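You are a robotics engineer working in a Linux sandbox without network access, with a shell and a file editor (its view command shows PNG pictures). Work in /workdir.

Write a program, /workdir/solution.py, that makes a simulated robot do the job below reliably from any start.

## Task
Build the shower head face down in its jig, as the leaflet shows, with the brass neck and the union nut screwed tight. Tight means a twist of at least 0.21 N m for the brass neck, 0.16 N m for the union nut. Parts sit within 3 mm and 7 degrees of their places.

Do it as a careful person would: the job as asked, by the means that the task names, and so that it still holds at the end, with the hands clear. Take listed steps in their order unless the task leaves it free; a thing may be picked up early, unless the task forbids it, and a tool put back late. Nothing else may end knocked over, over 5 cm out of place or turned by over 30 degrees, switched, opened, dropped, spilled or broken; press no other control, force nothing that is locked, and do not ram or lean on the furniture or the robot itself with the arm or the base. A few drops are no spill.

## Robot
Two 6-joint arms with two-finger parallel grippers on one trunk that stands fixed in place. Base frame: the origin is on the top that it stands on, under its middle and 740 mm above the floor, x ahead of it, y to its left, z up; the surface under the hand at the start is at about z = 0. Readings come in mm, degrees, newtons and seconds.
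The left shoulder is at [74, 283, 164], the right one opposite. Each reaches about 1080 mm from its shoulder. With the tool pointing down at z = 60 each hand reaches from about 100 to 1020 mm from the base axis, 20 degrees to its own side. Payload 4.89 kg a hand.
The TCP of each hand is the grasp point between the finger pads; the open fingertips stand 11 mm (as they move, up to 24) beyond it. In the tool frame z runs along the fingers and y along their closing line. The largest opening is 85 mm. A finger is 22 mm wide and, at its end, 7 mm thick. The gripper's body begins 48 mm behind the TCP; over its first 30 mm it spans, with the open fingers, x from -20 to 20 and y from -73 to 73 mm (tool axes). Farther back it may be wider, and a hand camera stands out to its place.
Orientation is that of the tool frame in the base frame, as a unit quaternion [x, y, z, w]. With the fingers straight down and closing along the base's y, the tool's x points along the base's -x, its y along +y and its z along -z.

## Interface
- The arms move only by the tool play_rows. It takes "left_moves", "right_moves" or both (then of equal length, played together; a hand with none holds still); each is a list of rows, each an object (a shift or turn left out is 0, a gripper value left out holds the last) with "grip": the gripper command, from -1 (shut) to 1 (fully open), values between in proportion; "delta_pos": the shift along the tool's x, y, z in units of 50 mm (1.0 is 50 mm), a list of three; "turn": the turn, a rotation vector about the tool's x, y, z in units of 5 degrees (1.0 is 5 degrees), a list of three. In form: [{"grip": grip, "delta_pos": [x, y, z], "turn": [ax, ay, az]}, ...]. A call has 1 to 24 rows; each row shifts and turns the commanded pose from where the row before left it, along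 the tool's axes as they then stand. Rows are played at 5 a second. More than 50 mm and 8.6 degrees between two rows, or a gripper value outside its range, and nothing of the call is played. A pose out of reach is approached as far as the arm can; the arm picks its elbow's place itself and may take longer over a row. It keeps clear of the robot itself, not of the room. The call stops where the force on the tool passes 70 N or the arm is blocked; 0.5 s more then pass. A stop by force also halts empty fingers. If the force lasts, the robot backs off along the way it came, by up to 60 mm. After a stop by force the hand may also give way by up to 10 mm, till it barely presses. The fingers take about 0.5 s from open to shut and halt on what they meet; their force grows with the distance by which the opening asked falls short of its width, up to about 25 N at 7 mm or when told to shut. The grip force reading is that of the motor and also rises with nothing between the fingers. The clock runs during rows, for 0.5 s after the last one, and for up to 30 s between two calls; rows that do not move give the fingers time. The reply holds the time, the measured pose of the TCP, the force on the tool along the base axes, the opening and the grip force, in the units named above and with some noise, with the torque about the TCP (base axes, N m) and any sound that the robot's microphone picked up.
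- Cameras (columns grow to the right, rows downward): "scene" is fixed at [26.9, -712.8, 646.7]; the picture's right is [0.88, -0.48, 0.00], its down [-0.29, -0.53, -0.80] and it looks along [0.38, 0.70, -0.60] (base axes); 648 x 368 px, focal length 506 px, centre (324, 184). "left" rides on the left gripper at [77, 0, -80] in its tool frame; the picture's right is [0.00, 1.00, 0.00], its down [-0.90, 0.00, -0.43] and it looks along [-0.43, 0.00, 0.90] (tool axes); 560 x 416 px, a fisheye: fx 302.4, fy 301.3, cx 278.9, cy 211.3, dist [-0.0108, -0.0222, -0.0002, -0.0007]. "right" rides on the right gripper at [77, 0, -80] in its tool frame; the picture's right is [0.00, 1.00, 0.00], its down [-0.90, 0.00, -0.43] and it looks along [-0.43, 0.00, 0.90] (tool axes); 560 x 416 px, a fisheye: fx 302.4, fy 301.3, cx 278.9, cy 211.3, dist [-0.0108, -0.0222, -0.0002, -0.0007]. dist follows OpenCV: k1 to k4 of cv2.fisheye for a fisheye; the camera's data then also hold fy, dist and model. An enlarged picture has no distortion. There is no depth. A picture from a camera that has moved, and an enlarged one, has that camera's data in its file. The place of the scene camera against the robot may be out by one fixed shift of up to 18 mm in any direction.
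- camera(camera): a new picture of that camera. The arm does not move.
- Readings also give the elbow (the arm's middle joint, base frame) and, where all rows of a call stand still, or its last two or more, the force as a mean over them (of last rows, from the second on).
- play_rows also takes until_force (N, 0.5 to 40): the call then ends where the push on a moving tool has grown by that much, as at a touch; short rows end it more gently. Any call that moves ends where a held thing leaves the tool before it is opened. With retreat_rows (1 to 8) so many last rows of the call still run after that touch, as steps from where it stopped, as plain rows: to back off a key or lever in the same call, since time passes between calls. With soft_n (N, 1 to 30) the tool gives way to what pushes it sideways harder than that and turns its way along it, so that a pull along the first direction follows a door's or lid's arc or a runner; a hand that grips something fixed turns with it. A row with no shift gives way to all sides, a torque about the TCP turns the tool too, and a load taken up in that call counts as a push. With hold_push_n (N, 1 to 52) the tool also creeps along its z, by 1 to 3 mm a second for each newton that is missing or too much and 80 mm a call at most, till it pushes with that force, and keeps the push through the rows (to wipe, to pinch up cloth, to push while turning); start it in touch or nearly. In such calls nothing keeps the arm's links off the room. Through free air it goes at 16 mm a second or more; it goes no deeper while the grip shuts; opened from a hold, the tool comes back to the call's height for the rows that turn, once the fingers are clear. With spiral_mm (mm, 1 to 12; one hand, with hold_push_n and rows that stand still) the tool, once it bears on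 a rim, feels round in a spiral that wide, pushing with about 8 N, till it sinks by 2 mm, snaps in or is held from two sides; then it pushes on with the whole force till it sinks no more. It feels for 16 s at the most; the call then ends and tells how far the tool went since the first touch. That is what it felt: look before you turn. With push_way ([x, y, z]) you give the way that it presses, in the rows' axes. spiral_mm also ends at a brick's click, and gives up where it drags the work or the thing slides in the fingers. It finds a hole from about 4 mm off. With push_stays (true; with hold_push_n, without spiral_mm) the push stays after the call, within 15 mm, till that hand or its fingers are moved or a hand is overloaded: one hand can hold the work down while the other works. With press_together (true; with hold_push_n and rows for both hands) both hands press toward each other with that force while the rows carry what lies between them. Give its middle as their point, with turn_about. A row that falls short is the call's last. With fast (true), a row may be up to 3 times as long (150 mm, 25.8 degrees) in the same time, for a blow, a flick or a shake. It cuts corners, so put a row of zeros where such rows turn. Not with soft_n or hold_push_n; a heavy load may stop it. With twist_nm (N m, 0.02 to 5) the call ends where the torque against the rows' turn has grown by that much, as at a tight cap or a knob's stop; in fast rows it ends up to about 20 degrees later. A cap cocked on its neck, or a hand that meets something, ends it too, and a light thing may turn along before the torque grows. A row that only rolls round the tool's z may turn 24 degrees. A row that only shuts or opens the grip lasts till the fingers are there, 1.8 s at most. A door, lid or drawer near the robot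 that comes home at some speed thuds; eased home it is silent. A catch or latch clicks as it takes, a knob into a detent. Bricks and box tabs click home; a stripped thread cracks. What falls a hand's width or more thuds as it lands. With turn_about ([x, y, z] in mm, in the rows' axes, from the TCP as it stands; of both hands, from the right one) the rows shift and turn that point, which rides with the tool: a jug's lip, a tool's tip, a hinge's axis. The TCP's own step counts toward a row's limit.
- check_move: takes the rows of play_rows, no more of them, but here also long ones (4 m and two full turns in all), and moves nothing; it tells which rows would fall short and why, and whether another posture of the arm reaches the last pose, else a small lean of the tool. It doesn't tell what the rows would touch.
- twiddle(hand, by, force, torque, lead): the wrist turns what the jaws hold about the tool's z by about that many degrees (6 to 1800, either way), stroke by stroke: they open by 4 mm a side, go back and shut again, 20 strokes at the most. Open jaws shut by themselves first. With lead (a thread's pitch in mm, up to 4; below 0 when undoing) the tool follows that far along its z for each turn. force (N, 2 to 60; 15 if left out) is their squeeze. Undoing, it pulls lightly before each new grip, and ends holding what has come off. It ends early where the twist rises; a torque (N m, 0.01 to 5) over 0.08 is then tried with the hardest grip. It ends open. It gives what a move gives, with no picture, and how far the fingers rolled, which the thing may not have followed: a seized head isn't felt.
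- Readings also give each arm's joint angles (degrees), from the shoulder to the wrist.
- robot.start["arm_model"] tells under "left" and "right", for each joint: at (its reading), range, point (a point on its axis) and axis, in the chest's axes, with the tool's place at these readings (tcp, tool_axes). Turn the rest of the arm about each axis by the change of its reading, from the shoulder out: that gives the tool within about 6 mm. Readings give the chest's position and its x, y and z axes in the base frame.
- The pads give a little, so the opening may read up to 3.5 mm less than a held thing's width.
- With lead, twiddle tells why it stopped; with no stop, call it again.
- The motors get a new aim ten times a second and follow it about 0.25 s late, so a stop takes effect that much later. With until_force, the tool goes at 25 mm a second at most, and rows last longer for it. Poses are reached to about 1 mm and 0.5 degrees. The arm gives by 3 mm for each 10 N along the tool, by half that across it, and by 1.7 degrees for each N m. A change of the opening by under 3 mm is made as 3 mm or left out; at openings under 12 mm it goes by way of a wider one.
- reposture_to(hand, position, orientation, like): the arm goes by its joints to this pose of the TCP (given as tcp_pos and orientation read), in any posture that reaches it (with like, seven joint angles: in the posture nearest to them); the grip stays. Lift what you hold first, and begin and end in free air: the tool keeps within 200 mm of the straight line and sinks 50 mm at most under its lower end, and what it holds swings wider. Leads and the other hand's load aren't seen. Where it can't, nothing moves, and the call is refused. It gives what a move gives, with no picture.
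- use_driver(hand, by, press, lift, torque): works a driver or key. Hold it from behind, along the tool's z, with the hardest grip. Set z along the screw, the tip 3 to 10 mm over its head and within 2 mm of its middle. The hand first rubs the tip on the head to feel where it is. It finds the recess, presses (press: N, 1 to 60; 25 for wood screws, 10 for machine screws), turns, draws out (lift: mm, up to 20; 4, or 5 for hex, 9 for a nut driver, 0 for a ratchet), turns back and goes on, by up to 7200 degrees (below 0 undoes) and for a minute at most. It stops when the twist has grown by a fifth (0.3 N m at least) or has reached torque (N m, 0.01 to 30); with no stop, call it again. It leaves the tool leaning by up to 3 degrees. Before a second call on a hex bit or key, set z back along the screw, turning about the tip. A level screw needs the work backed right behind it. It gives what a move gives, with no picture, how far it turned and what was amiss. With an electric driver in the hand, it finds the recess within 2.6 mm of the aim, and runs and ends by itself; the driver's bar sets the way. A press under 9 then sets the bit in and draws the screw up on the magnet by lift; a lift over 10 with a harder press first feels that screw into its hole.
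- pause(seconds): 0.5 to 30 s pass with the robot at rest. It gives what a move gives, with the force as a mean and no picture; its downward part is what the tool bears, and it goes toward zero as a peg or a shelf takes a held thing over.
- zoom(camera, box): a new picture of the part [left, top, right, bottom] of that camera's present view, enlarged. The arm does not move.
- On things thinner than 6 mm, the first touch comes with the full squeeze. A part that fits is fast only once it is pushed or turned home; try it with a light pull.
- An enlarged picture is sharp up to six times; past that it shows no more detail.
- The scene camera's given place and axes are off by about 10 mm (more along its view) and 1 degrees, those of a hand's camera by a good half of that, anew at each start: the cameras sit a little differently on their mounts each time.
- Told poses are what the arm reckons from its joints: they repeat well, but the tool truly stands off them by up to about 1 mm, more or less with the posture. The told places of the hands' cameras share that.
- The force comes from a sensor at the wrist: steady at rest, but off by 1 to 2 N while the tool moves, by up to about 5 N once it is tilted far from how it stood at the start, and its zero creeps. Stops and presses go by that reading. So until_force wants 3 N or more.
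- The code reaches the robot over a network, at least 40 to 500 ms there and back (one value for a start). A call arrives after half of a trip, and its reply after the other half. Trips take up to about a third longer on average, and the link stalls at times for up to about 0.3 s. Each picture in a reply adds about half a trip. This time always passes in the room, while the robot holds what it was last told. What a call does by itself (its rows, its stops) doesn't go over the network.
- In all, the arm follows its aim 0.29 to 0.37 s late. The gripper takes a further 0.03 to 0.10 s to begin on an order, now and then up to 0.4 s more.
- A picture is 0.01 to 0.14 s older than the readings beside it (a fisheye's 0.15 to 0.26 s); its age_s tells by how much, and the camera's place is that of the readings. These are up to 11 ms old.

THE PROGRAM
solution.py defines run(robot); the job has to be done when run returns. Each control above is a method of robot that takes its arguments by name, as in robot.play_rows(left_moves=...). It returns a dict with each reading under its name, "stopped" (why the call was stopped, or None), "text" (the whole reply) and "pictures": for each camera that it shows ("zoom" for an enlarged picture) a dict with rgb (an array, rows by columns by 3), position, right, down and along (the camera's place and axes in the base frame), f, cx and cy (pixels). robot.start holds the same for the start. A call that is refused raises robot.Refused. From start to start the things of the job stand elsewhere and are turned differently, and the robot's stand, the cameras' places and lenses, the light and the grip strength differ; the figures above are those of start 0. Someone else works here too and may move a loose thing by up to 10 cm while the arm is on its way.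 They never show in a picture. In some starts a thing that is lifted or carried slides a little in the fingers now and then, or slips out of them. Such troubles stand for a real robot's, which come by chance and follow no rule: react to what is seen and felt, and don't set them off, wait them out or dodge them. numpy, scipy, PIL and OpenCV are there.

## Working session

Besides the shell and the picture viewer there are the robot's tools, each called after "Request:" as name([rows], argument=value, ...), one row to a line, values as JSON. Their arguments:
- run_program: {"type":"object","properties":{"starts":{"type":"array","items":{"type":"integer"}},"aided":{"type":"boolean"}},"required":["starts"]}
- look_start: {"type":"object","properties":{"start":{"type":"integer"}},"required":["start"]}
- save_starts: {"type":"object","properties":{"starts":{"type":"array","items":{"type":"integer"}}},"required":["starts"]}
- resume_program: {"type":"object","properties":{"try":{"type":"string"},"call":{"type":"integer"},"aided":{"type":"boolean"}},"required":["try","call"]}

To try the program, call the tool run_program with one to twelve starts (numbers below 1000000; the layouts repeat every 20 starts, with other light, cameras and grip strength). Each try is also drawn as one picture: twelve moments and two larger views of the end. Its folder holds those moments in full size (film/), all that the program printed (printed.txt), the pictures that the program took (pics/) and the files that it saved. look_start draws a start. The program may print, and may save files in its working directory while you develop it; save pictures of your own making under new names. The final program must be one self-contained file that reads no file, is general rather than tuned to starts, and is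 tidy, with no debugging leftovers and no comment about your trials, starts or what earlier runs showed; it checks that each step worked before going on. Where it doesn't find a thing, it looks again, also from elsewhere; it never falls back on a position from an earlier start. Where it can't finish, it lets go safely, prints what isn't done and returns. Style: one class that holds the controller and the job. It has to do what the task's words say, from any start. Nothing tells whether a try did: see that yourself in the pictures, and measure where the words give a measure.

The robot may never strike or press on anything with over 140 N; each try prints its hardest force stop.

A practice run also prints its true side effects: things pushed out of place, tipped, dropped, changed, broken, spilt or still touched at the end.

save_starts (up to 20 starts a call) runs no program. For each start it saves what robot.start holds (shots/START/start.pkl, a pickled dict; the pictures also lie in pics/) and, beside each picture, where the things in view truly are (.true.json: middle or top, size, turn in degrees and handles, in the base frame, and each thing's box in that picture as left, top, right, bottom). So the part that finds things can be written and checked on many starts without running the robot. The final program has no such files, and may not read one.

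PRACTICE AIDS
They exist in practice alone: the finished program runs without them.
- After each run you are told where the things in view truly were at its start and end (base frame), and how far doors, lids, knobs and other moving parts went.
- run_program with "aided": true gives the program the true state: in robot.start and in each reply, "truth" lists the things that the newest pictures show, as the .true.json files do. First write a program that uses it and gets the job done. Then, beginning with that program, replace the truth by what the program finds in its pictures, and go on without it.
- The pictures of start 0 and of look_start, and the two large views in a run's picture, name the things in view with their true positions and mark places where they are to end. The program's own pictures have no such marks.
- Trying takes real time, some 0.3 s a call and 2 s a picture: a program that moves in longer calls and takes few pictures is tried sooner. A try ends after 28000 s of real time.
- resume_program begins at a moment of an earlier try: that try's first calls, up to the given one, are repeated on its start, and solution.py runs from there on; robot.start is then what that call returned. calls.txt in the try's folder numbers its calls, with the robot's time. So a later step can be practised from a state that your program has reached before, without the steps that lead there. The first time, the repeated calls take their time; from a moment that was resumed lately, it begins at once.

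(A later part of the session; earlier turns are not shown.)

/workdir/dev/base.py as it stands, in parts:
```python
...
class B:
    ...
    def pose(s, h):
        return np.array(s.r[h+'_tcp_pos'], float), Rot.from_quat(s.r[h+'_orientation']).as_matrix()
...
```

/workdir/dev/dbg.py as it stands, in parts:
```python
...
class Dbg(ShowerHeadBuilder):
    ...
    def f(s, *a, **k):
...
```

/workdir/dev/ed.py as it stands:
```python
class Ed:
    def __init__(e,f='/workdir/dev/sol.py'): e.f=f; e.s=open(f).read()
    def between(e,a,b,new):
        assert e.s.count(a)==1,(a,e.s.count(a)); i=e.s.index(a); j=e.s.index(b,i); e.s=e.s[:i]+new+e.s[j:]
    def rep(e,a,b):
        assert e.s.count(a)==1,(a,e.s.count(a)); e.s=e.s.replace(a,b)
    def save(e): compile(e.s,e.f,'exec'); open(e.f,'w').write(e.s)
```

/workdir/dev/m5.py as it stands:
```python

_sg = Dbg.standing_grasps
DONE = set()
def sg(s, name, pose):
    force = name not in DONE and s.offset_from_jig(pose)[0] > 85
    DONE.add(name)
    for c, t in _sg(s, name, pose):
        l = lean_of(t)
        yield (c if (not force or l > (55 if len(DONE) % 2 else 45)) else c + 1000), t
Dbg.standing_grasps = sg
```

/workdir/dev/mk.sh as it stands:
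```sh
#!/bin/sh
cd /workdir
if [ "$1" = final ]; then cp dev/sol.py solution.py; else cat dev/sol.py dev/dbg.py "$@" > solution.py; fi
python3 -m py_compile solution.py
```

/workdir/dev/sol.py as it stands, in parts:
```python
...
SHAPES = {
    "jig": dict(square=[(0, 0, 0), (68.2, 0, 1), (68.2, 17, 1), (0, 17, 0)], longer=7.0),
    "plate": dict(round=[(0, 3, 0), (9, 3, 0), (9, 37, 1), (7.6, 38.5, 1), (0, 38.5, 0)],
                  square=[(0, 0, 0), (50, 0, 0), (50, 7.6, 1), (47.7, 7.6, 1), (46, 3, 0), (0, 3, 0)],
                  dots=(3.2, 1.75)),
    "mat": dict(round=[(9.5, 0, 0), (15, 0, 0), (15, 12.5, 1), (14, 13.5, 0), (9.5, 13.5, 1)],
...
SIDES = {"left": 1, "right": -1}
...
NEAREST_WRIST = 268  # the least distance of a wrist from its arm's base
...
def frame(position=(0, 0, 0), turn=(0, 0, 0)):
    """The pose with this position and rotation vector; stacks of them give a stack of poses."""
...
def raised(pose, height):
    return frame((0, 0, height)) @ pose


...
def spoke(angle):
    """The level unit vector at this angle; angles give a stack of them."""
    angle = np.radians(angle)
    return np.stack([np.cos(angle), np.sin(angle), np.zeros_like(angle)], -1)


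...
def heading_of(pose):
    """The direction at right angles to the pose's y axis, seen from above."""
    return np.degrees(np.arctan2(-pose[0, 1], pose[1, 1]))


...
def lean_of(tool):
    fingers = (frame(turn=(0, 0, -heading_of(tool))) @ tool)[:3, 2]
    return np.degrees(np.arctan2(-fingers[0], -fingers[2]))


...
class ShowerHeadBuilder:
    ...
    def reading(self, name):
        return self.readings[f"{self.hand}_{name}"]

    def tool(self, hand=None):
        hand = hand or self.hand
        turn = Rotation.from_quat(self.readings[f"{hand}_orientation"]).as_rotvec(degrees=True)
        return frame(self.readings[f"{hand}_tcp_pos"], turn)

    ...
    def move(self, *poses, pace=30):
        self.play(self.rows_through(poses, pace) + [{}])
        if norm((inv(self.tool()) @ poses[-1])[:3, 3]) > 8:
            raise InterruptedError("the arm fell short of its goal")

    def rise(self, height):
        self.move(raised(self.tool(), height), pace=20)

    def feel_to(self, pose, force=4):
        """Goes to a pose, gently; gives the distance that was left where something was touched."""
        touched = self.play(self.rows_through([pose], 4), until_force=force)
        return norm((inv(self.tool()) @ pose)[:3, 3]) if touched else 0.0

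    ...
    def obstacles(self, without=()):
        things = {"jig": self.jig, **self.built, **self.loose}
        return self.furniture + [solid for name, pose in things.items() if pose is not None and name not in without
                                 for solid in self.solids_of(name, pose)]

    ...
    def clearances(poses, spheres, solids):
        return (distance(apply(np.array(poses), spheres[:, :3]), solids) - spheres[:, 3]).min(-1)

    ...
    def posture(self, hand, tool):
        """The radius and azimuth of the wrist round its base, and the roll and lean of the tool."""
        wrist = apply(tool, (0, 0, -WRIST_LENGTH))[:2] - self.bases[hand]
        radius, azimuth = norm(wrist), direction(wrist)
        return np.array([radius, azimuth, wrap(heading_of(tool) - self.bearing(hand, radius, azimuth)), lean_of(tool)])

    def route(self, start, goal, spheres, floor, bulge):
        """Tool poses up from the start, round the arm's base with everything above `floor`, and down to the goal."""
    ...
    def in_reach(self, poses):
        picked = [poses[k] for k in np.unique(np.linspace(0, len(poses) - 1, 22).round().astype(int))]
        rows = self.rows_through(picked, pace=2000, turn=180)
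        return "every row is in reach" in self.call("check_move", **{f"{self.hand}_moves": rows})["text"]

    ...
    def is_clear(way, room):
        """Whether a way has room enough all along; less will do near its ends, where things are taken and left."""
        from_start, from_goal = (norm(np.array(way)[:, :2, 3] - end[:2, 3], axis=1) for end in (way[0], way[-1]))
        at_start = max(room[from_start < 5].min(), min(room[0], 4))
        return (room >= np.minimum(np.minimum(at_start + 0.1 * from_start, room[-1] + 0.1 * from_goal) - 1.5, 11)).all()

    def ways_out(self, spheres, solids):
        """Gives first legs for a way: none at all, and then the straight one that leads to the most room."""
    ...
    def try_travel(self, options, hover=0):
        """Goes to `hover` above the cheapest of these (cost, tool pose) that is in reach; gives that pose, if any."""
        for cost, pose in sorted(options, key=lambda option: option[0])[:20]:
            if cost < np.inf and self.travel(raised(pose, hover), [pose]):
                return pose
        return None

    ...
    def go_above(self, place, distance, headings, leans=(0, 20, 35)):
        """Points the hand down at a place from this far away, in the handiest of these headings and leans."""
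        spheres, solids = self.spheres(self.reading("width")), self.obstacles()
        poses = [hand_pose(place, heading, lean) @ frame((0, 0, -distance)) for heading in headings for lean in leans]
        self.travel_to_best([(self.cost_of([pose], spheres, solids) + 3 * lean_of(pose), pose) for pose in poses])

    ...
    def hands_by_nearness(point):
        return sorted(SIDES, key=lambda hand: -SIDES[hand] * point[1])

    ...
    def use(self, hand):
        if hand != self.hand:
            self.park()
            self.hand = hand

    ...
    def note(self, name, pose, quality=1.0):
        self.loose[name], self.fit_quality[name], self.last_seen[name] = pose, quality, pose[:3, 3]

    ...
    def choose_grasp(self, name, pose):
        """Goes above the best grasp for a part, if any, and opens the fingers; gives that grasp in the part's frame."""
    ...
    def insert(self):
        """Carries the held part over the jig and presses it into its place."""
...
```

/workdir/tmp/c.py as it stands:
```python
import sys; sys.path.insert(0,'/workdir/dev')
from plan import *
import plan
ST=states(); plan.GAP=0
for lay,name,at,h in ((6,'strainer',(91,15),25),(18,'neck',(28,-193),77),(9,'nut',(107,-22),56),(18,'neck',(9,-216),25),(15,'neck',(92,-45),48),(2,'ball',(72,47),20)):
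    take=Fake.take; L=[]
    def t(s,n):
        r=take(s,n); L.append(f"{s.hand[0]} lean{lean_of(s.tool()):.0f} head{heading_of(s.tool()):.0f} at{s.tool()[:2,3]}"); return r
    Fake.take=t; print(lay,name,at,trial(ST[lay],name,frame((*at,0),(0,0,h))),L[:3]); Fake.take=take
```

```bash
cd /workdir; grep -n "limiter" runs/029_start10/log.txt | head -20; tail -150 runs/029_start10/log.txt | head -70 | cut -c1-260; tail -30 runs/029_start10/calls.txt | cut -c1-300
```

```text
30:[  94.2]   id#30 [221.8 -86.8   1.2] h0.0 t0.1 neck:0.86 nut:0.35 strainer:0.30 ball:0.28 limiter:0.24
31:[  94.2]   id#38 [ 241.3 -402.9   -0.6] h0.0 t0.2 nut:0.93 ball:0.41 limiter:0.38 neck:0.33 strainer:0.30
32:[  94.2]   id#42 [359.4  33.   -0.8] h-0.0 t0.3 ball:0.74 strainer:0.41 limiter:0.39 neck:0.27 nut:0.27
33:[  94.2]   id#48 [233.6 137.    0.1] h0.0 t0.0 nut:0.25 ball:0.24 strainer:0.22 limiter:0.20 neck:0.19
34:[  94.2]   id#53 [235.9 198.3  -0.1] h-0.0 t0.0 nut:0.29 ball:0.26 neck:0.24 strainer:0.22 limiter:0.19
35:[  94.2]   id#57 [166.5 202.1  -0. ] h0.0 t0.0 ball:0.27 strainer:0.27 neck:0.26 limiter:0.25 nut:0.24
36:[  94.2]   id#62 [166.  129.3  -0.1] h-0.0 t0.0 ball:0.24 strainer:0.23 nut:0.22 limiter:0.22 neck:0.17
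38:[ 105.0]   id#72 [ 476.7 -139.7    0.1] h0.0 t0.0 strainer:0.82 limiter:0.47 neck:0.26 ball:0.21 nut:0.19
39:[ 105.0]   id#76 [111.   25.4  -0. ] h0.0 t0.0 nut:0.13 ball:0.11 neck:0.11 strainer:0.11 limiter:0.10
40:[ 105.0]   id#78 [372.9  50.2  -0.1] h0.0 t0.0 neck:0.19 nut:0.19 ball:0.18 strainer:0.18 limiter:0.17
41:[ 105.0]   id#84 [397.8 -28.9  -0. ] h0.0 t0.0 limiter:0.23 nut:0.22 strainer:0.22 ball:0.19 neck:0.18
42:[ 105.0]   id#89 [ 406.9 -144.8    0.1] h-0.0 t0.0 limiter:0.26 nut:0.18 strainer:0.16 ball:0.15 neck:0.13
43:[ 105.0]   id#96 [177.1 241.4  -0. ] h0.0 t0.0 nut:0.17 neck:0.16 strainer:0.16 ball:0.15 limiter:0.15
44:[ 112.5]   id#100 [104.5  13.    0. ] h-0.0 t0.0 ball:0.13 strainer:0.13 limiter:0.13 nut:0.13 neck:0.13
45:[ 112.5]   id#104 [ 115.2 -312.3   -0.3] h-0.0 t0.0 limiter:0.82 strainer:0.55 neck:0.32 ball:0.28 nut:0.27
46:[ 112.5]   -> mat(433,-325 t0 q0.88) cover(330,290 t0 q0.87) neck(222,-87 t0 q0.86) nut(241,-403 t0 q0.93) ball(359,33 t0 q0.74) plate(195,172 t0 q0.89) strainer(477,-140 t0 q0.82) limiter(115,-312 t0 q0.82)
179:[ 598.1] take right limiter
180:[ 598.1]   choose_grasp right limiter
188:[ 608.6]   fit#152 limiter q0.84 [ 110.4 -313.9    0.3] h0.0 t0.2 d [-4.8 -1.7  0.3] TRUE [111.0, -314.0, 9.0] z[0.0, 17.0] y-126.0 t0
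[ 257.1]   fit#121 mat q0.88 [ 413.2 -304.    -0.3] h30.6 t0.0 d [-0.1 -0.2 -0.3] TRUE [412.0, -304.0, 7.0] z[0.0, 14.0] y121.0 t0
[ 261.1]   play_rows {'until_force': 4} tcp[ 413.3 -304.4   27.6] F [0.1, -0.2, 0.7] M [0.02, 0.01, 0.0] w 50.4 
[ 264.1]   fit#122 mat q0.82 [ 413.3 -304.8   19.1] h30.6 t0.3 d [-0.  -0.5 -0.4] TRUE [413.0, -305.0, 26.0] z[19.0, 33.0] y121.0 t0
[ 264.1]   -> w27.9 held [ -0.   -0.3 -28.9   0.2  -0.4  -0.2] lean0 head31
[ 264.1] insert right
[ 269.4]   fit#123 mat q0.78 [330.5 -99.2  62.6] h0.5 t0.1 d [0.3 0.2 0.1] TRUE [330.0, -99.0, 70.0] z[63.0, 77.0] y90.0 t0
[ 269.4]   fit#124 jig q0.71 [330.7 -99.7  -0.2] h0.1 t0.1 d [ 0.  -0.3 -0.2] 
[ 282.4]   play_rows {'until_force': 4} [331.  -99.9  14.7] h0.1 t0.5 F [0.9, 0.2, 0.6] M [-0.03, 0.16, 0.0] w 29.9 stopped in row 10 (right hand): the force on the tool changed by as much as was asked; the commanded pose now 
[ 284.1]   play_rows {'hold_push_n': 8} [331.4 -99.7  14.5] h0.1 t0.6 F [0.0, 0.3, 4.9] M [-0.24, 0.06, -0.01] w 29.9 
[ 286.9]   inspect right mat
[ 291.3]     fit#125 jig q0.99 [ 330.7 -100.    -0.1] h0.1 t0.1 d [ 0.1 -0.6 -0.1] 
[ 295.5]     fit#126 jig q0.99 [ 330.8 -100.1   -0.3] h0.1 t0.1 d [ 0.1 -0.7 -0.3] 
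[ 295.5]     fit#127 mat q0.87 [331.4 -99.4  14.6] h0.4 t0.1 d [ 0.7  0.  -0.4] TRUE [331.0, -100.0, 22.0] z[15.0, 29.0] y90.0 t0
[ 295.5] state 201
[ 295.5] state 201
[ 295.5] take right cover
[ 301.3]   choose_grasp left cover
[ 311.1]     -> lean60 head6 w70.4
[ 311.1]   fit#128 cover q0.89 [331.9 289.3   0.2] h35.5 t0.4 d [ 1.8 -0.6  0.2] TRUE [332.0, 289.0, 11.0] z[0.0, 22.0] y35.0 t0
[ 315.0]   play_rows {'until_force': 4} tcp[349.  290.9  30.3] F [0.0, -2.5, -1.0] M [0.22, 0.08, -0.26] w 70.4 
[ 318.1]   fit#129 cover q0.85 [331.1 289.7  20.5] h35.0 t0.5 d [-0.7  0.5  0.6] TRUE [331.0, 289.0, 31.0] z[20.0, 42.0] y35.0 t0
[ 318.1]   -> w46.9 held [ 16.8   0.4 -30.5 -15.2 -59.   27.3] lean60 head5
[ 318.1] set_down left
[ 324.2]   play_rows {'until_force': 4} [338.8 247.9   0.7] h30.2 t0.7 F [0.3, -2.5, -0.5] M [0.19, 0.11, -0.29] w 46.4 stopped in row 9 (left hand): the force on the tool changed by as much as was asked; the commanded pose now li
[ 326.9]   examine left cover
[ 336.9]     any#130 cover q0.87 mid[338.5 247.5  10.1] t0 at[338.7 247.8  11.5] 4s TRUE [338.0, 248.0, 11.0] t0
[ 336.9] state 226
[ 336.9] take left cover
[ 336.9]   choose_grasp left cover
[ 348.8]     -> lean0 head31 w70.4
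[ 348.8]   fit#131 cover q0.86 [338.2 247.7  -0.4] h30.8 t0.1 d [-0.3  0.1 -0.4] TRUE [338.0, 248.0, 11.0] z[0.0, 22.0] y30.0 t0
[ 352.7]   play_rows {'until_force': 4} tcp[339.3 247.7  30.6] F [0.3, -0.1, 0.2] M [0.02, 0.02, 0.01] w 70.4 
[ 355.7]   fit#132 cover q0.83 [338.  247.3  20.1] h30.6 t0.2 d [ 0.5 -0.7 -0.3] TRUE [338.0, 247.0, 31.0] z[20.0, 42.0] y30.0 t0
[ 355.7]   -> w48.0 held [ -0.8  -0.5 -30.9  -0.3  -0.3  -0.3] lean0 head31
[ 355.7] insert left
[ 362.7]   fit#133 cover q0.77 [330.4 -99.6  62.4] h0.1 t0.2 d [-0.3  0.4 -0.1] TRUE [330.0, -100.0, 74.0] z[62.0, 85.0] y0.0 t0
[ 362.7]   fit#134 jig q0.75 [330.5 -99.3  -0. ] h0.5 t0.0 d [-0.1  0.1 -0. ] 
[ 372.8]   play_rows {'until_force': 4} [330.4 -99.4  19.8] h0.7 t0.4 F [0.5, 0.2, 2.3] M [-0.08, 0.01, 0.01] w 48.0 
[ 374.6]   play_rows {'hold_push_n': 8} [330.4 -99.4  19.7] h0.7 t0.4 F [-0.9, 1.7, 7.9] M [-0.08, -0.01, 0.02] w 48.0 
[ 378.1]   inspect left cover
[ 382.4]     fit#135 jig q0.99 [330.8 -99.2  -0.2] h0.5 t0.1 d [ 0.1  0.2 -0.2] 
[ 386.4]     fit#136 jig q0.97 [330.7 -99.5  -0.4] h0.5 t0.1 d [ 0.1 -0.1 -0.4] 
[ 386.4]     fit#137 cover q0.73 [330.8 -99.2  20.2] h1.0 t0.2 d [ 0.2  0.2 -0.1] TRUE [330.0, -100.0, 31.0] z[20.0, 42.0] y1.0 t0
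[ 386.4] state 260
[ 386.4] state 260
[ 386.4] take left neck
[ 395.8]   choose_grasp right neck
[ 407.7]     -> lean50 head120 w53.2
[ 407.7]   fit#138 neck q0.72 [220.  -87.9   1. ] h0.0 t0.1 d [-1.8 -1.1  1. ] TRUE [219.0, -87.0, 12.0] z[0.0, 23.0] y179.0 t0
[ 411.6]   play_rows {'until_force': 4} tcp[213.4 -75.1  26.2] F [-1.1, -1.1, 2.1] M [0.4, 0.05, 0.13] w 53.2 
[ 414.5]   fit#139 neck q0.84 [220.5 -87.5  20.9] h0.2 t0.4 d [0.7 0.5 1.1] TRUE [220.0, -87.0, 31.0] z[20.0, 43.0] y179.0 t0
[ 414.5]   -> w31.9 held [  10.1   -0.3  -27.1   51.9  -30.5 -110.6] lean50 head120
[ 414.5] set_down right
[ 422.0]   play_rows {'until_force': 4} [ 172.1 -112.4    1.1] h-59.4 t0.5 F [-2.0, 0.6, 1.8] M [0.17, -0.23, 0.2] w 31.9 stopped in row 9 (right hand): the force on the tool changed by as much as was asked; the commanded pose now l
[ 424.7]   examine right neck
[ 434.1]     any#140 neck q0.63 mid[ 172.9 -111.4   11.2] t1 at[ 172.  -112.3   12.6] 10s TRUE [173.0, -112.0, 12.0] t0
[ 434.1] state 286
[ 434.1] take right neck
[ 434.1]   choose_grasp right neck
[ 450.4]     -> lean-0 head45 w53.9
[ 450.4]   fit#141 neck q0.71 [ 172.4 -112.     0.9] h-0.1 t0.1 d [-0.5 -0.6  0.9] TRUE [173.0, -112.0, 12.0] z[0.0, 23.0] y119.0 t0
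[ 454.3]   play_rows {'until_force': 4} tcp[ 172.9 -112.4   26.4] F [0.8, 0.9, 0.8] M [-0.1, 0.12, 0.02] w 53.9 
[ 457.2]   fit#142 neck q0.88 [ 173.1 -112.7   20.1] h0.0 t0.1 d [ 0.8 -0.8  0.4] TRUE [173.0, -112.0, 31.0] z[20.0, 43.0] y119.0 t0
[ 457.2]   -> w31.7 held [ -0.2  -0.6 -26.1  -0.1  -0.1 -44.7] lean-0 head45
[ 457.2] insert right
[ 461.0]   fit#143 neck q0.84 [330.4 -99.3  62. ] h0.5 t0.3 d [-0.  -0.2 -0.3] TRUE [331.0, -99.0, 73.0] z[62.0, 85.0] y120.0 t0
[ 461.0]   fit#144 jig q0.99 [ 330.5 -100.    -0. ] h0.1 t0.1 d [-0.2 -0.6 -0. ] 
[ 472.6]   play_rows {'until_force': 4} [331.  -99.8  46.7] h0.4 t0.1 F [0.8, 0.8, 0.4] M [-0.1, 0.13, 0.01] w 31.7 stopped in row 2 (right hand): the force on the tool changed by as much as was asked; the commanded pose now l
[ 474.3]   play_rows {'hold_push_n': 8} [331.  -99.8  46.7] h0.4 t0.1 F [-1.0, -0.3, 5.8] M [-0.11, 0.09, 0.01] w 31.7 
[ 477.4]   inspect right neck
373 626.1 s play_rows
374 627.1 s play_rows
375 628.1 s play_rows
376 629.0 s play_rows
377 630.0 s play_rows
378 630.9 s play_rows
379 631.9 s play_rows
380 632.8 s play_rows
381 633.8 s play_rows
382 634.8 s play_rows
383 635.7 s play_rows
384 636.6 s play_rows
385 637.6 s play_rows
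386 638.6 s play_rows
387 639.5 s play_rows
388 640.5 s play_rows
389 641.4 s play_rows
390 642.4 s play_rows
391 643.3 s play_rows
392 644.3 s play_rows
393 645.2 s play_rows
394 646.2 s play_rows
395 647.1 s play_rows
396 648.1 s play_rows
397 649.0 s play_rows
398 650.0 s play_rows
399 651.0 s play_rows
400 651.1 s check_move
401 651.2 s check_move
402 651.4 s check_move
```

View /workdir/runs/029_start10/film.png

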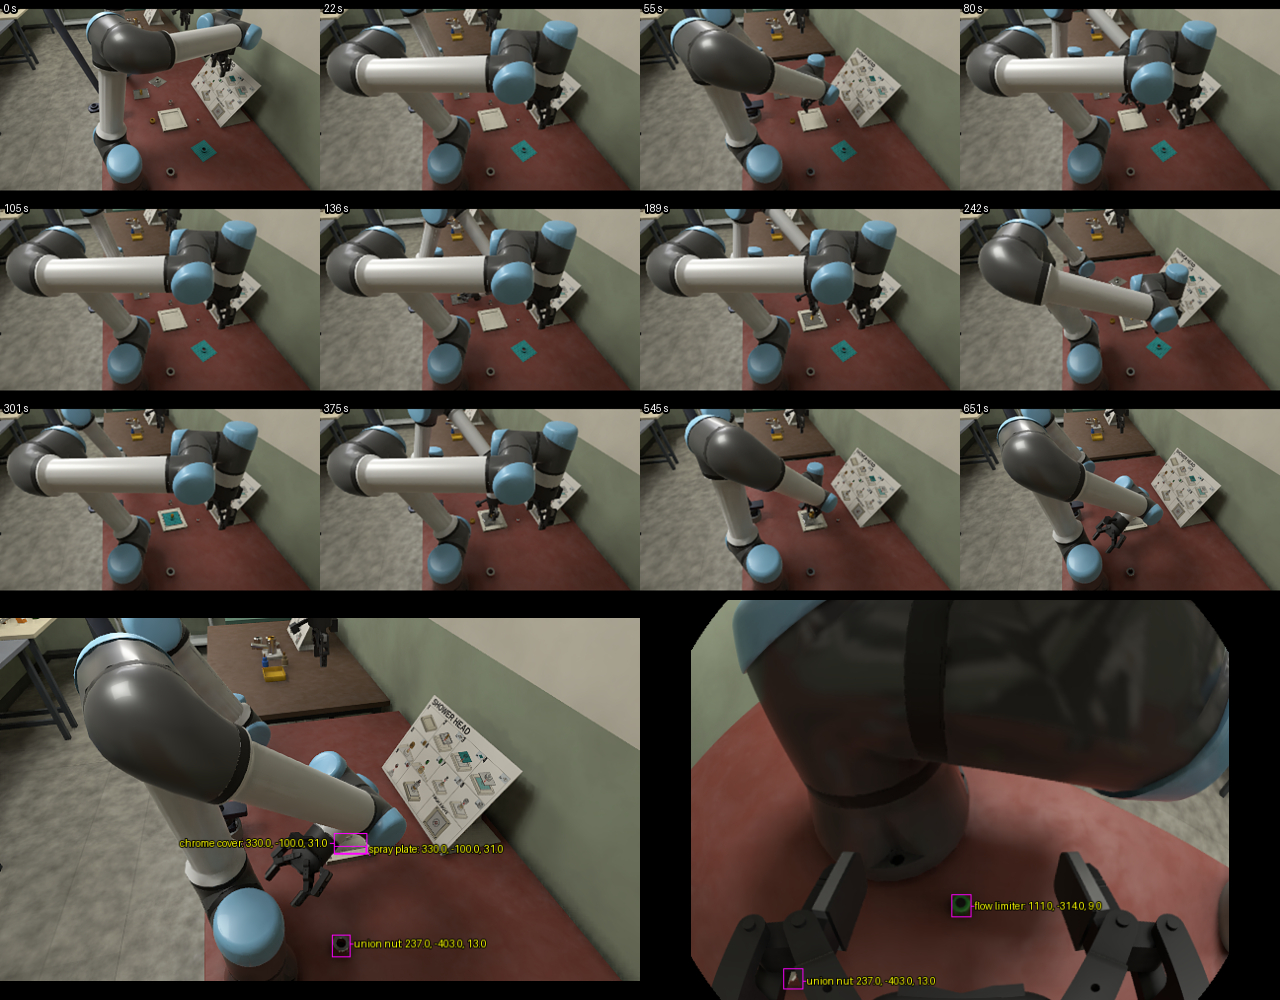

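```bash
cd /workdir; sed -n 176,215p runs/029_start10/log.txt | cut -c1-420; tail -12 runs/029_start10/log.txt | cut -c1-420
```

```text
[ 598.1]     fit#150 jig q0.96 [330.9 -99.8  -0.3] h0.1 t0.2 d [ 0.3 -0.4 -0.3] 
[ 598.1]     fit#151 neck q0.65 [331.3 -99.4  41.4] h0.5 t1.3 d [ 0.6 -0.  -5.3] TRUE [330.0, -100.0, 54.0] z[42.0, 65.0] y114.0 t0
[ 598.1] state 344
[ 598.1] take right limiter
[ 598.1]   choose_grasp right limiter
[ 600.1]     CHECK right hand would fall short: row 21, 22 (row 21: the arm would meet the robot's body; short by 6.0 mm and 1.0 degrees; no clear posture reaches the last pose from here)
[ 600.1]     CHECK right hand would fall short: row 21, 22 (row 21: the arm would meet the robot's body; short by 7.0 mm and 2.0 degrees; no clear posture reaches the last pose from here)
[ 600.1]     CHECK right hand would fall short: row 21, 22 (row 21: the arm would meet the robot's body; short by 7.0 mm and 1.0 degrees; no clear posture reaches the last pose from here)
[ 600.1]     CHECK right hand would fall short: row 22 (row 22: the arm would meet the robot's body; short by 50.0 mm and 0.0 degrees; another posture of the arm reaches the last pose)
[ 600.1]     CHECK right hand would fall short: row 22 (row 22: the arm would meet the robot's body; short by 50.0 mm and 0.0 degrees; another posture of the arm reaches the last pose)
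[ 600.1]     CHECK right hand would fall short: row 22 (row 22: the arm would meet the robot's body; short by 50.0 mm and 0.0 degrees; another posture of the arm reaches the last pose)
[ 608.6]     -> lean60 head30 w36.1
[ 608.6]   fit#152 limiter q0.84 [ 110.4 -313.9    0.3] h0.0 t0.2 d [-4.8 -1.7  0.3] TRUE [111.0, -314.0, 9.0] z[0.0, 17.0] y-126.0 t0
[ 609.9]   !! the arm fell short of its goal
[ 609.9] recover right
[ 612.4]   !! the arm fell short of its goal
[ 612.4] recover right
[ 614.5]   !! the arm fell short of its goal
[ 614.5] recover right
[ 616.6]   !! the arm fell short of its goal
[ 616.6] recover right
[ 618.5]   !! the arm fell short of its goal
[ 618.5] recover right
[ 620.4]   !! the arm fell short of its goal
[ 620.4] recover right
[ 622.3]   !! the arm fell short of its goal
[ 622.3] recover right
[ 624.2]   !! the arm fell short of its goal
[ 624.2] recover right
[ 626.1]   !! the arm fell short of its goal
[ 626.1] recover right
[ 628.1]   !! the arm fell short of its goal
[ 628.1] recover right
[ 630.0]   !! the arm fell short of its goal
[ 630.0] recover right
[ 631.9]   !! the arm fell short of its goal
[ 631.9] recover right
[ 633.8]   !! the arm fell short of its goal
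[ 633.8] recover right
[ 635.7]   !! the arm fell short of its goal
  File "solution.py", line 1379, in _b
    try: _build(s)
         ~~~~~~^^^
  File "solution.py", line 1275, in build
    raise RuntimeError("too many tries went wrong")
RuntimeError: too many tries went wrong
[ 649.0] recover right
[ 651.0]   !! the arm fell short of its goal
[ 651.0] CHECK right hand would fall short: row 2, 3 (row 2: the arm would meet the robot's body; short by 20.0 mm and 0.0 degrees; another posture of the arm reaches the last pose)
[ 651.0] CHECK right hand would fall short: row 2, 3, 4, 5, 6, 7 (row 2: the arm would meet the robot's body; short by 20.0 mm and 0.0 degrees; another posture of the arm reaches the last pose)
[ 651.0] CHECK right hand would fall short: row 2, 3 (row 2: the arm would meet the robot's body; short by 20.0 mm and 0.0 degrees; another posture of the arm reaches the last pose)
[ 651.0] end real 603s cpu 52s pics 93
```

```bash
cd /workdir; cat > tmp/e.py <<'E'
import sys; sys.path.insert(0,'/workdir/dev')
from ed import Ed
e=Ed()
e.between('''    def ways_out(self''','''    def try_travel(''','''    def ways_out(self, spheres, solids):
        """Gives first legs for a way: none at all, and then the straight one in reach that leads to the most room."""
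        yield [self.tool()]
        lines = [spoke(angle) * np.cos(slope) + (0, 0, np.sin(slope))
                 for angle in range(0, 360, 30) for slope in np.radians((0, 25, 50, 70))]
        legs = [list(frame(np.outer(range(0, 106, 15), line)) @ self.tool()) for line in lines]
        legs = [leg for leg in legs if self.posture(self.hand, leg[-1])[0] > NEAREST_WRIST]
        rooms = [self.clearances(leg, spheres, solids) for leg in legs]
        for k in np.argsort([-5 * room.min() - room[-1] for room in rooms])[:12]:
            if self.in_reach(legs[k] + [raised(legs[k][-1], 50)]):
                yield legs[k]
                return

    def travel(self, goal, then=()):
        """Takes a low, clear way to a goal from which the poses `then` are in reach; False if there is none."""
        spheres, solids = self.spheres(self.reading("width")), self.obstacles()
        for *first_leg, start in self.ways_out(spheres, solids):
            ways = (first_leg + self.route(start, goal, spheres, floor, bulge)
                    for floor in CARRY_HEIGHTS for bulge in (0, -60, 60, -130, 130))
            for way in islice((way for way in ways if self.is_clear(way, self.clearances(way, spheres, solids))), 3):
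                if self.in_reach(way + list(then)):
                    self.move(*way[1:])
                    return True
        return False

''')
e.rep('from itertools import chain, product','from itertools import chain, islice')
e.rep('''        radius, _, roll, _ = self.posture(self.hand, poses[0])
        if radius < NEAREST_WRIST or abs(roll) > 160:
''','''        radius, azimuth, roll, _ = self.posture(self.hand, poses[0])
        across_trunk = radius > 600 and SIDES[self.hand] * azimuth < -78
        if radius < NEAREST_WRIST or abs(roll) > 160 or across_trunk:
''')
e.rep('''        """Ends with an empty, open hand above the work."""
''','''        """Ends with an empty, open hand above the work, or as high as there is room for it."""
''')
e.rep('''        self.rise(max(140 - self.tool()[2, 3], 0))
''','''        way = [raised(self.tool(), z) for z in np.arange(0, max(150 - self.tool()[2, 3], 1), 10)]
        room = self.clearances(way, self.spheres(self.reading("width")), self.furniture)
        while len(way) > 1 and (room[:len(way)].min() < min(room[0], 4) or not self.in_reach(way)):
            del way[-1]
        self.move(way[-1], pace=20)
''')
e.save()
E
python3 tmp/e.py; awk 'length>120' dev/sol.py; (cat dev/m5.py; echo "RESUME=('029_start10',344)") > tmp/r.py; dev/mk.sh tmp/r.py; python3 tmp/c.py
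```

```text
6 strainer (91, 15) ('neither hand can get at it', 0, 99, []) []
18 neck (28, -193) ('ok', 1, np.float64(67.2667721331216), []) ['r lean20 head62 at[  30. -190.]', 'r lean-0 head0 at[ 340. -280.]']
9 nut (107, -22) ('ok', 1, np.float64(6.773643256579708), []) ['r lean20 head-4 at[111. -22.]', 'r lean-0 head45 at[ 172. -112.]']
18 neck (9, -216) ('ok', 1, np.float64(46.71457759244683), []) ['r lean20 head85 at[   9. -212.]', 'r lean-0 head-0 at[ 340. -280.]']
15 neck (92, -45) ('ok', 1, np.float64(8.689953824073744), []) ['r lean30 head-42 at[ 97. -49.]', 'r lean-0 head45 at[ 172. -112.]']
2 ball (72, 47) ('ok', 1, np.float64(6.474842889552553), []) ['l lean-20 head-100 at[73. 51.]', 'l lean-0 head-30 at[316.  80.]']
```

Request:
resume_program(try="029_start10", call=344, aided=true)

```text
start 10: the program ran to its end; ended at 1142 s after 327 calls; force stops 0; side effects: none; picture: runs/030_start10/film.png
truly, at the start (base frame, mm): spray plate middle [193.0, 173.0, 19.0], turned -91.0 degrees; nozzle mat middle [429.0, -326.0, 7.0], turned 110.0 degrees; chrome cover middle [332.0, 289.0, 11.0], turned 35.0 degrees; swivel ball middle [358.0, 32.0, 17.0], turned -16.0 degrees; inlet strainer middle [472.0, -141.0, 10.0], turned -96.0 degrees; brass neck middle [219.0, -87.0, 12.0], turned 179.0 degrees; union nut middle [237.0, -403.0, 13.0], turned -48.0 degrees; shower head leaflet middle [664.0, -2.0, 133.0], turned -88.0 degrees
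truly, at the end (base frame, mm): spray plate middle [330.0, -100.0, 31.0], turned -91.0 degrees; chrome cover middle [330.0, -100.0, 31.0], turned 2.0 degrees; swivel ball middle [331.0, -100.0, 81.0], turned -53.0 degrees; inlet strainer middle [331.0, -99.0, 101.0], turned -95.0 degrees; brass neck middle [330.0, -100.0, 53.0], turned 107.0 degrees; union nut middle [330.0, -100.0, 70.0], turned 57.0 degrees
At the flow limiter: the arm fell short of its goal.
At the flow limiter: the arm fell short of its goal.
The shower head is built.
```

```bash
cd /workdir; sed -n 1,90p runs/030_start10/log.txt | cut -c1-230
```

```text
[ 598.1] state 344
[ 598.1] take right limiter
[ 598.1]   choose_grasp right limiter
[ 600.0]     CHECK right hand would fall short: row 21, 22 (row 21: the arm would meet the robot's body; short by 6.0 mm and 1.0 degrees; no clear posture reaches the last pose from here)
[ 600.0]     CHECK right hand would fall short: row 21, 22 (row 21: the arm would meet the robot's body; short by 7.0 mm and 2.0 degrees; no clear posture reaches the last pose from here)
[ 600.0]     CHECK right hand would fall short: row 21, 22 (row 21: the arm would meet the robot's body; short by 7.0 mm and 1.0 degrees; no clear posture reaches the last pose from here)
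[ 600.0]     CHECK right hand would fall short: row 21, 22 (row 21: the arm would meet the robot's body; short by 6.0 mm and 1.0 degrees; no clear posture reaches the last pose from here)
[ 600.0]     CHECK right hand would fall short: row 17, 18, 19, 20, 21 (row 17: the arm would meet the robot's body; short by 11.0 mm and 2.0 degrees; no clear posture reaches the last pose from here)
[ 600.0]     CHECK right hand would fall short: row 21, 22 (row 21: the arm would meet the robot's body; short by 6.0 mm and 1.0 degrees; no clear posture reaches the last pose from here)
[ 600.0]     CHECK right hand would fall short: row 22 (row 22: the arm would meet the robot's body; short by 50.0 mm and 0.0 degrees; no clear posture reaches the last pose from here; it does with the tool turned by [7
[ 600.0]     CHECK right hand would fall short: row 22 (row 22: the arm would meet the robot's body; short by 50.0 mm and 0.0 degrees; no clear posture reaches the last pose from here; it does with the tool turned by [7
[ 600.0]     CHECK right hand would fall short: row 22 (row 22: the arm would meet the robot's body; short by 50.0 mm and 0.0 degrees; no clear posture reaches the last pose from here; it does with the tool turned by [7
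[ 600.0]     CHECK right hand would fall short: row 22 (row 22: the arm would meet the robot's body; short by 50.0 mm and 0.0 degrees; no clear posture reaches the last pose from here; it does with the tool turned by [7
[ 600.0]     CHECK right hand would fall short: row 22 (row 22: the arm would meet the robot's body; short by 50.0 mm and 0.0 degrees; no clear posture reaches the last pose from here; it does with the tool turned by [7
[ 600.0]     CHECK right hand would fall short: row 22 (row 22: the arm would meet the robot's body; short by 50.0 mm and 0.0 degrees; no clear posture reaches the last pose from here; it does with the tool turned by [7
[ 610.0]     -> lean60 head30 w36.1
[ 610.0]   fit#0 limiter q0.85 [ 110.3 -314.3   -0.1] h0.0 t0.2 d [-4.8 -2.  -0.1] TRUE [111.0, -314.0, 9.0] z[0.0, 17.0] y-126.0 t0
[ 611.4]   !! the arm fell short of its goal
[ 611.4] recover right
[ 612.5]   CHECK right hand would fall short: row 6, 7, 8 (row 6: the arm would meet the robot's body; short by 9.0 mm and 0.0 degrees; no clear posture reaches the last pose from here; it does with the tool turned by
[ 612.5]   CHECK right hand would fall short: row 6, 7 (row 6: the arm would meet the robot's body; short by 9.0 mm and 0.0 degrees; no clear posture reaches the last pose from here; it does with the tool turned by [-
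[ 612.5]   CHECK right hand would fall short: row 6 (row 6: the arm would meet the robot's body; short by 9.0 mm and 0.0 degrees; no clear posture reaches the last pose from here; it does with the tool turned by [-7.0
[ 614.6] state 371
[ 614.6] search right limiter
[ 614.6]   CHECK right hand would fall short: row 2, 3, 4, 5, 6, 7 (row 2: the arm would meet the robot's body; short by 19.0 mm and 0.0 degrees; another posture of the arm reaches the last pose)
[ 614.6]   CHECK right hand would fall short: row 2, 3 (row 2: the arm would meet the robot's body; short by 19.0 mm and 0.0 degrees; another posture of the arm reaches the last pose)
[ 614.6]   CHECK right hand would fall short: row 2, 3 (row 2: the arm would meet the robot's body; short by 19.0 mm and 0.0 degrees; another posture of the arm reaches the last pose)
[ 627.4]   examine right limiter
[ 638.1]     any#1 limiter q0.80 mid[ 111.  -313.9    9.8] t1 at[ 114. -316.    8.] 7s TRUE [111.0, -314.0, 9.0] t0
[ 638.1]   -> nut(241,-403 t0 q0.93) ball(359,33 t0 q0.74) strainer(477,-140 t0 q0.82) limiter(111,-314 t0 q0.80)
[ 638.1] check_top right
[ 638.1]   inspect right neck
[ 650.4]     fit#2 jig q0.99 [330.7 -99.6  -0.1] h0.1 t0.1 d [ 0.1 -0.2 -0.1] 
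[ 654.6]     fit#3 jig q0.99 [330.7 -99.6  -0.1] h0.1 t0.2 d [ 0.  -0.2 -0.1] 
[ 654.6]     fit#4 neck q0.64 [331.3 -99.3  41.3] h0.5 t1.6 d [ 0.6  0.1 -5.4] TRUE [330.0, -100.0, 54.0] z[42.0, 65.0] y114.0 t0
[ 654.6] state 398
[ 654.6] take right limiter
[ 654.6]   choose_grasp right limiter
[ 664.5]     -> lean40 head60 w36.1
[ 664.5]   fit#5 limiter q0.83 [ 110.4 -314.4   -0. ] h0.1 t0.0 d [-0.6 -0.5 -0. ] TRUE [111.0, -314.0, 9.0] z[0.0, 17.0] y-126.0 t0
[ 668.3]   play_rows {'until_force': 4} tcp[ 116.  -304.8   36.1] F [-1.4, 0.2, 0.6] M [0.11, -0.15, 0.08] w 36.1 
[ 670.8]   !! the arm fell short of its goal
[ 670.8] recover right
[ 670.8]   set_down right
[ 670.8]     CHECK right hand would fall short: row 2, 3 (row 2: the arm would meet the robot's body; short by 20.0 mm and 0.0 degrees; another posture of the arm reaches the last pose)
[ 670.8]     CHECK right hand would fall short: row 2, 3 (row 2: the arm would meet the robot's body; short by 20.0 mm and 0.0 degrees; another posture of the arm reaches the last pose)
[ 670.8]     CHECK right hand would fall short: row 2, 3 (row 2: the arm would meet the robot's body; short by 20.0 mm and 0.0 degrees; another posture of the arm reaches the last pose)
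[ 678.7]     play_rows {'until_force': 4} [ 196.2 -136.3   -0. ] h-0.4 t0.2 F [-1.0, 0.4, 2.1] M [0.15, -0.14, 0.06] w 14.1 stopped in row 9 (right hand): the force on the tool changed by as much as was asked; the commanded pose n
[ 681.4]     examine right limiter
[ 690.8]       any#6 limiter q0.71 mid[ 197.5 -135.9    8.2] t0 at[ 196.2 -136.4    8.6] 10s TRUE [197.0, -136.0, 9.0] t0
[ 703.2] state 427
[ 703.2] check_top right
[ 703.2]   inspect right neck
[ 707.1]     fit#7 jig q0.99 [330.6 -99.9  -0.2] h0.1 t0.1 d [-0.  -0.5 -0.2] 
[ 711.2]     fit#8 jig q0.84 [330.8 -99.9  -0.1] h0.1 t0.2 d [ 0.1 -0.5 -0.1] 
[ 711.2]     fit#9 neck q0.63 [331.1 -99.4  41.7] h0.5 t1.1 d [ 0.5  0.  -5. ] TRUE [330.0, -100.0, 54.0] z[42.0, 65.0] y114.0 t0
[ 711.2] state 436
[ 711.2] take right limiter
[ 711.2]   choose_grasp right limiter
[ 717.7]     -> lean-0 head45 w36.1
[ 717.7]   fit#10 limiter q0.78 [ 197.2 -136.2    0.2] h-0.0 t0.0 d [-0.3 -0.3  0.2] TRUE [197.0, -136.0, 9.0] z[0.0, 17.0] y-127.0 t0
[ 721.6]   play_rows {'until_force': 4} tcp[ 197.5 -135.7   34.2] F [0.2, 0.3, 0.3] M [-0.04, 0.04, 0.02] w 36.1 
[ 723.9]   fit#11 limiter q0.79 [ 197.4 -136.3   20.2] h-0.0 t0.1 d [-0.  -0.2 -0.4] TRUE [197.0, -136.0, 29.0] z[20.0, 37.0] y-127.0 t0
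[ 723.9]   -> w13.6 held [ -0.6  -0.4 -34.6  -0.   -0.2 -44.9] lean0 head45
[ 723.9] insert right
[ 727.6]   fit#12 limiter q0.76 [330.9 -98.5  77. ] h0.6 t0.2 d [ 0.2 -0.1  0.2] TRUE [331.0, -98.0, 85.0] z[77.0, 94.0] y-126.0 t0
[ 727.6]   fit#13 jig q0.99 [330.6 -99.9   0.2] h0.1 t0.1 d [-0.1 -0.5  0.2] 
[ 734.7]   play_rows {'until_force': 4} [ 330.2 -100.2   56. ] h0.1 t0.2 F [0.5, 0.4, 0.8] M [-0.06, 0.05, 0.01] w 13.6 stopped in row 4 (right hand): the force on the tool changed by as much as was asked; the commanded pose now l
[ 736.4]   play_rows {'hold_push_n': 8} [ 330.2 -100.1   55.9] h0.1 t0.2 F [-0.4, -0.4, 6.3] M [-0.09, 0.16, 0.02] w 13.6 
[ 739.6]   inspect right limiter
[ 742.6]     fit#14 jig q0.99 [330.7 -99.8   0.1] h0.1 t0.1 d [ 0.  -0.4  0.1] 
[ 746.6]     fit#15 jig q0.90 [331.  -99.9  -0.1] h0.1 t0.2 d [ 0.3 -0.5 -0.1] 
[ 746.6]     fit#16 limiter q0.73 [330.7 -99.2  55.3] h0.5 t0.6 d [ 0.1  0.2 -0.7] TRUE [330.0, -100.0, 64.0] z[56.0, 73.0] y-127.0 t0
[ 746.6] state 467
[ 746.6] state 467
[ 746.6] take right ball
[ 752.4]   choose_grasp left ball
[ 763.9]     -> lean50 head-30 w42.0
[ 763.9]   fit#17 ball q0.73 [359.4  33.2  -0.4] h0.0 t0.0 d [-0.   0.3 -0.4] TRUE [358.0, 32.0, 17.0] z[0.0, 33.0] y-16.0 t0
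[ 767.8]   play_rows {'until_force': 4} tcp[373.3  25.4  40.7] F [0.0, -1.9, -0.4] M [0.22, 0.01, -0.17] w 42.0 
[ 770.7]   fit#18 ball q0.69 [359.4  34.   19.9] h-0.1 t0.5 d [ 0.3  0.7 -0.1] TRUE [359.0, 33.0, 37.0] z[20.0, 53.0] y-16.0 t0
[ 770.7]   -> w20.0 held [ 20.9   0.6 -38.7 -12.8 -48.5  27.8] lean50 head-30
[ 770.7] set_down left
[ 776.6]   play_rows {'until_force': 4} [339.7  56.4  -0.3] h-0.5 t0.1 F [0.1, -1.5, -0.2] M [0.19, 0.05, -0.15] w 20.0 stopped in row 9 (left hand): the force on the tool changed by as much as was asked; the commanded pose now li
[ 779.3]   examine left ball
[ 788.7]     any#19 ball q0.72 mid[339.5  56.3  15.4] t0 at[339.7  56.3  16.2] 11s TRUE [339.0, 56.0, 17.0] t0
[ 788.7] state 492
[ 788.7] take left ball
[ 788.7]   choose_grasp left ball
[ 806.6]     -> lean0 head-30 w42.5
```

```bash
cd /workdir; ls runs/029_start10/state*.pkl | sort -V | head -2; cat > dev/m6.py <<'E'

RESUME=('029_start10',int(sorted([f[5:-4] for f in __import__('os').listdir('/workdir/runs/029_start10') if f.startswith('state')],key=int)[0]))
def MAIN(b):
    name='strainer'; b.loose['real']=b.loose.pop(name); SHAPES['real']=SHAPES[name]
    for r in (105,135,175):
        for az in (30,0,-30,-60,-90,-120):
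            at=np.r_[b.bases['left'],0]+r*spoke(az); pose=frame(at); b.note(name,pose); t0=b.readings['t']; n0=b.ncall; res=[]
            try:
                for hand in b.hands_by_nearness(at):
                    b.use(hand)
                    if (g:=b.choose_grasp(name,pose)) is not None: break
                else: raise InterruptedError('NONE')
                res.append(f"{b.hand} lean{lean_of(b.tool()):.0f} head{heading_of(b.tool()):.0f}")
                b.move(raised(pose@g,30)); res.append('30')
                b.feel_to(pose@g); res.append(f"down{norm((inv(b.tool())@pose@g)[:3,3]):.1f}")
                b.rise(20); res.append('up')
            except InterruptedError as e: res.append('!!'+str(e))
            del b.loose[name]
            try: b.go_above(np.array([330.,0,0]),200,[0,30,-30]); res.append('out')
            except InterruptedError as e: res.append('!!OUT '+str(e))
            print(r,az,at[:2],*res,f"{b.readings['t']-t0:.0f}s {b.ncall-n0} calls")
E
dev/mk.sh dev/m6.py
```

```text
runs/029_start10/state86.pkl
runs/029_start10/state109.pkl
```

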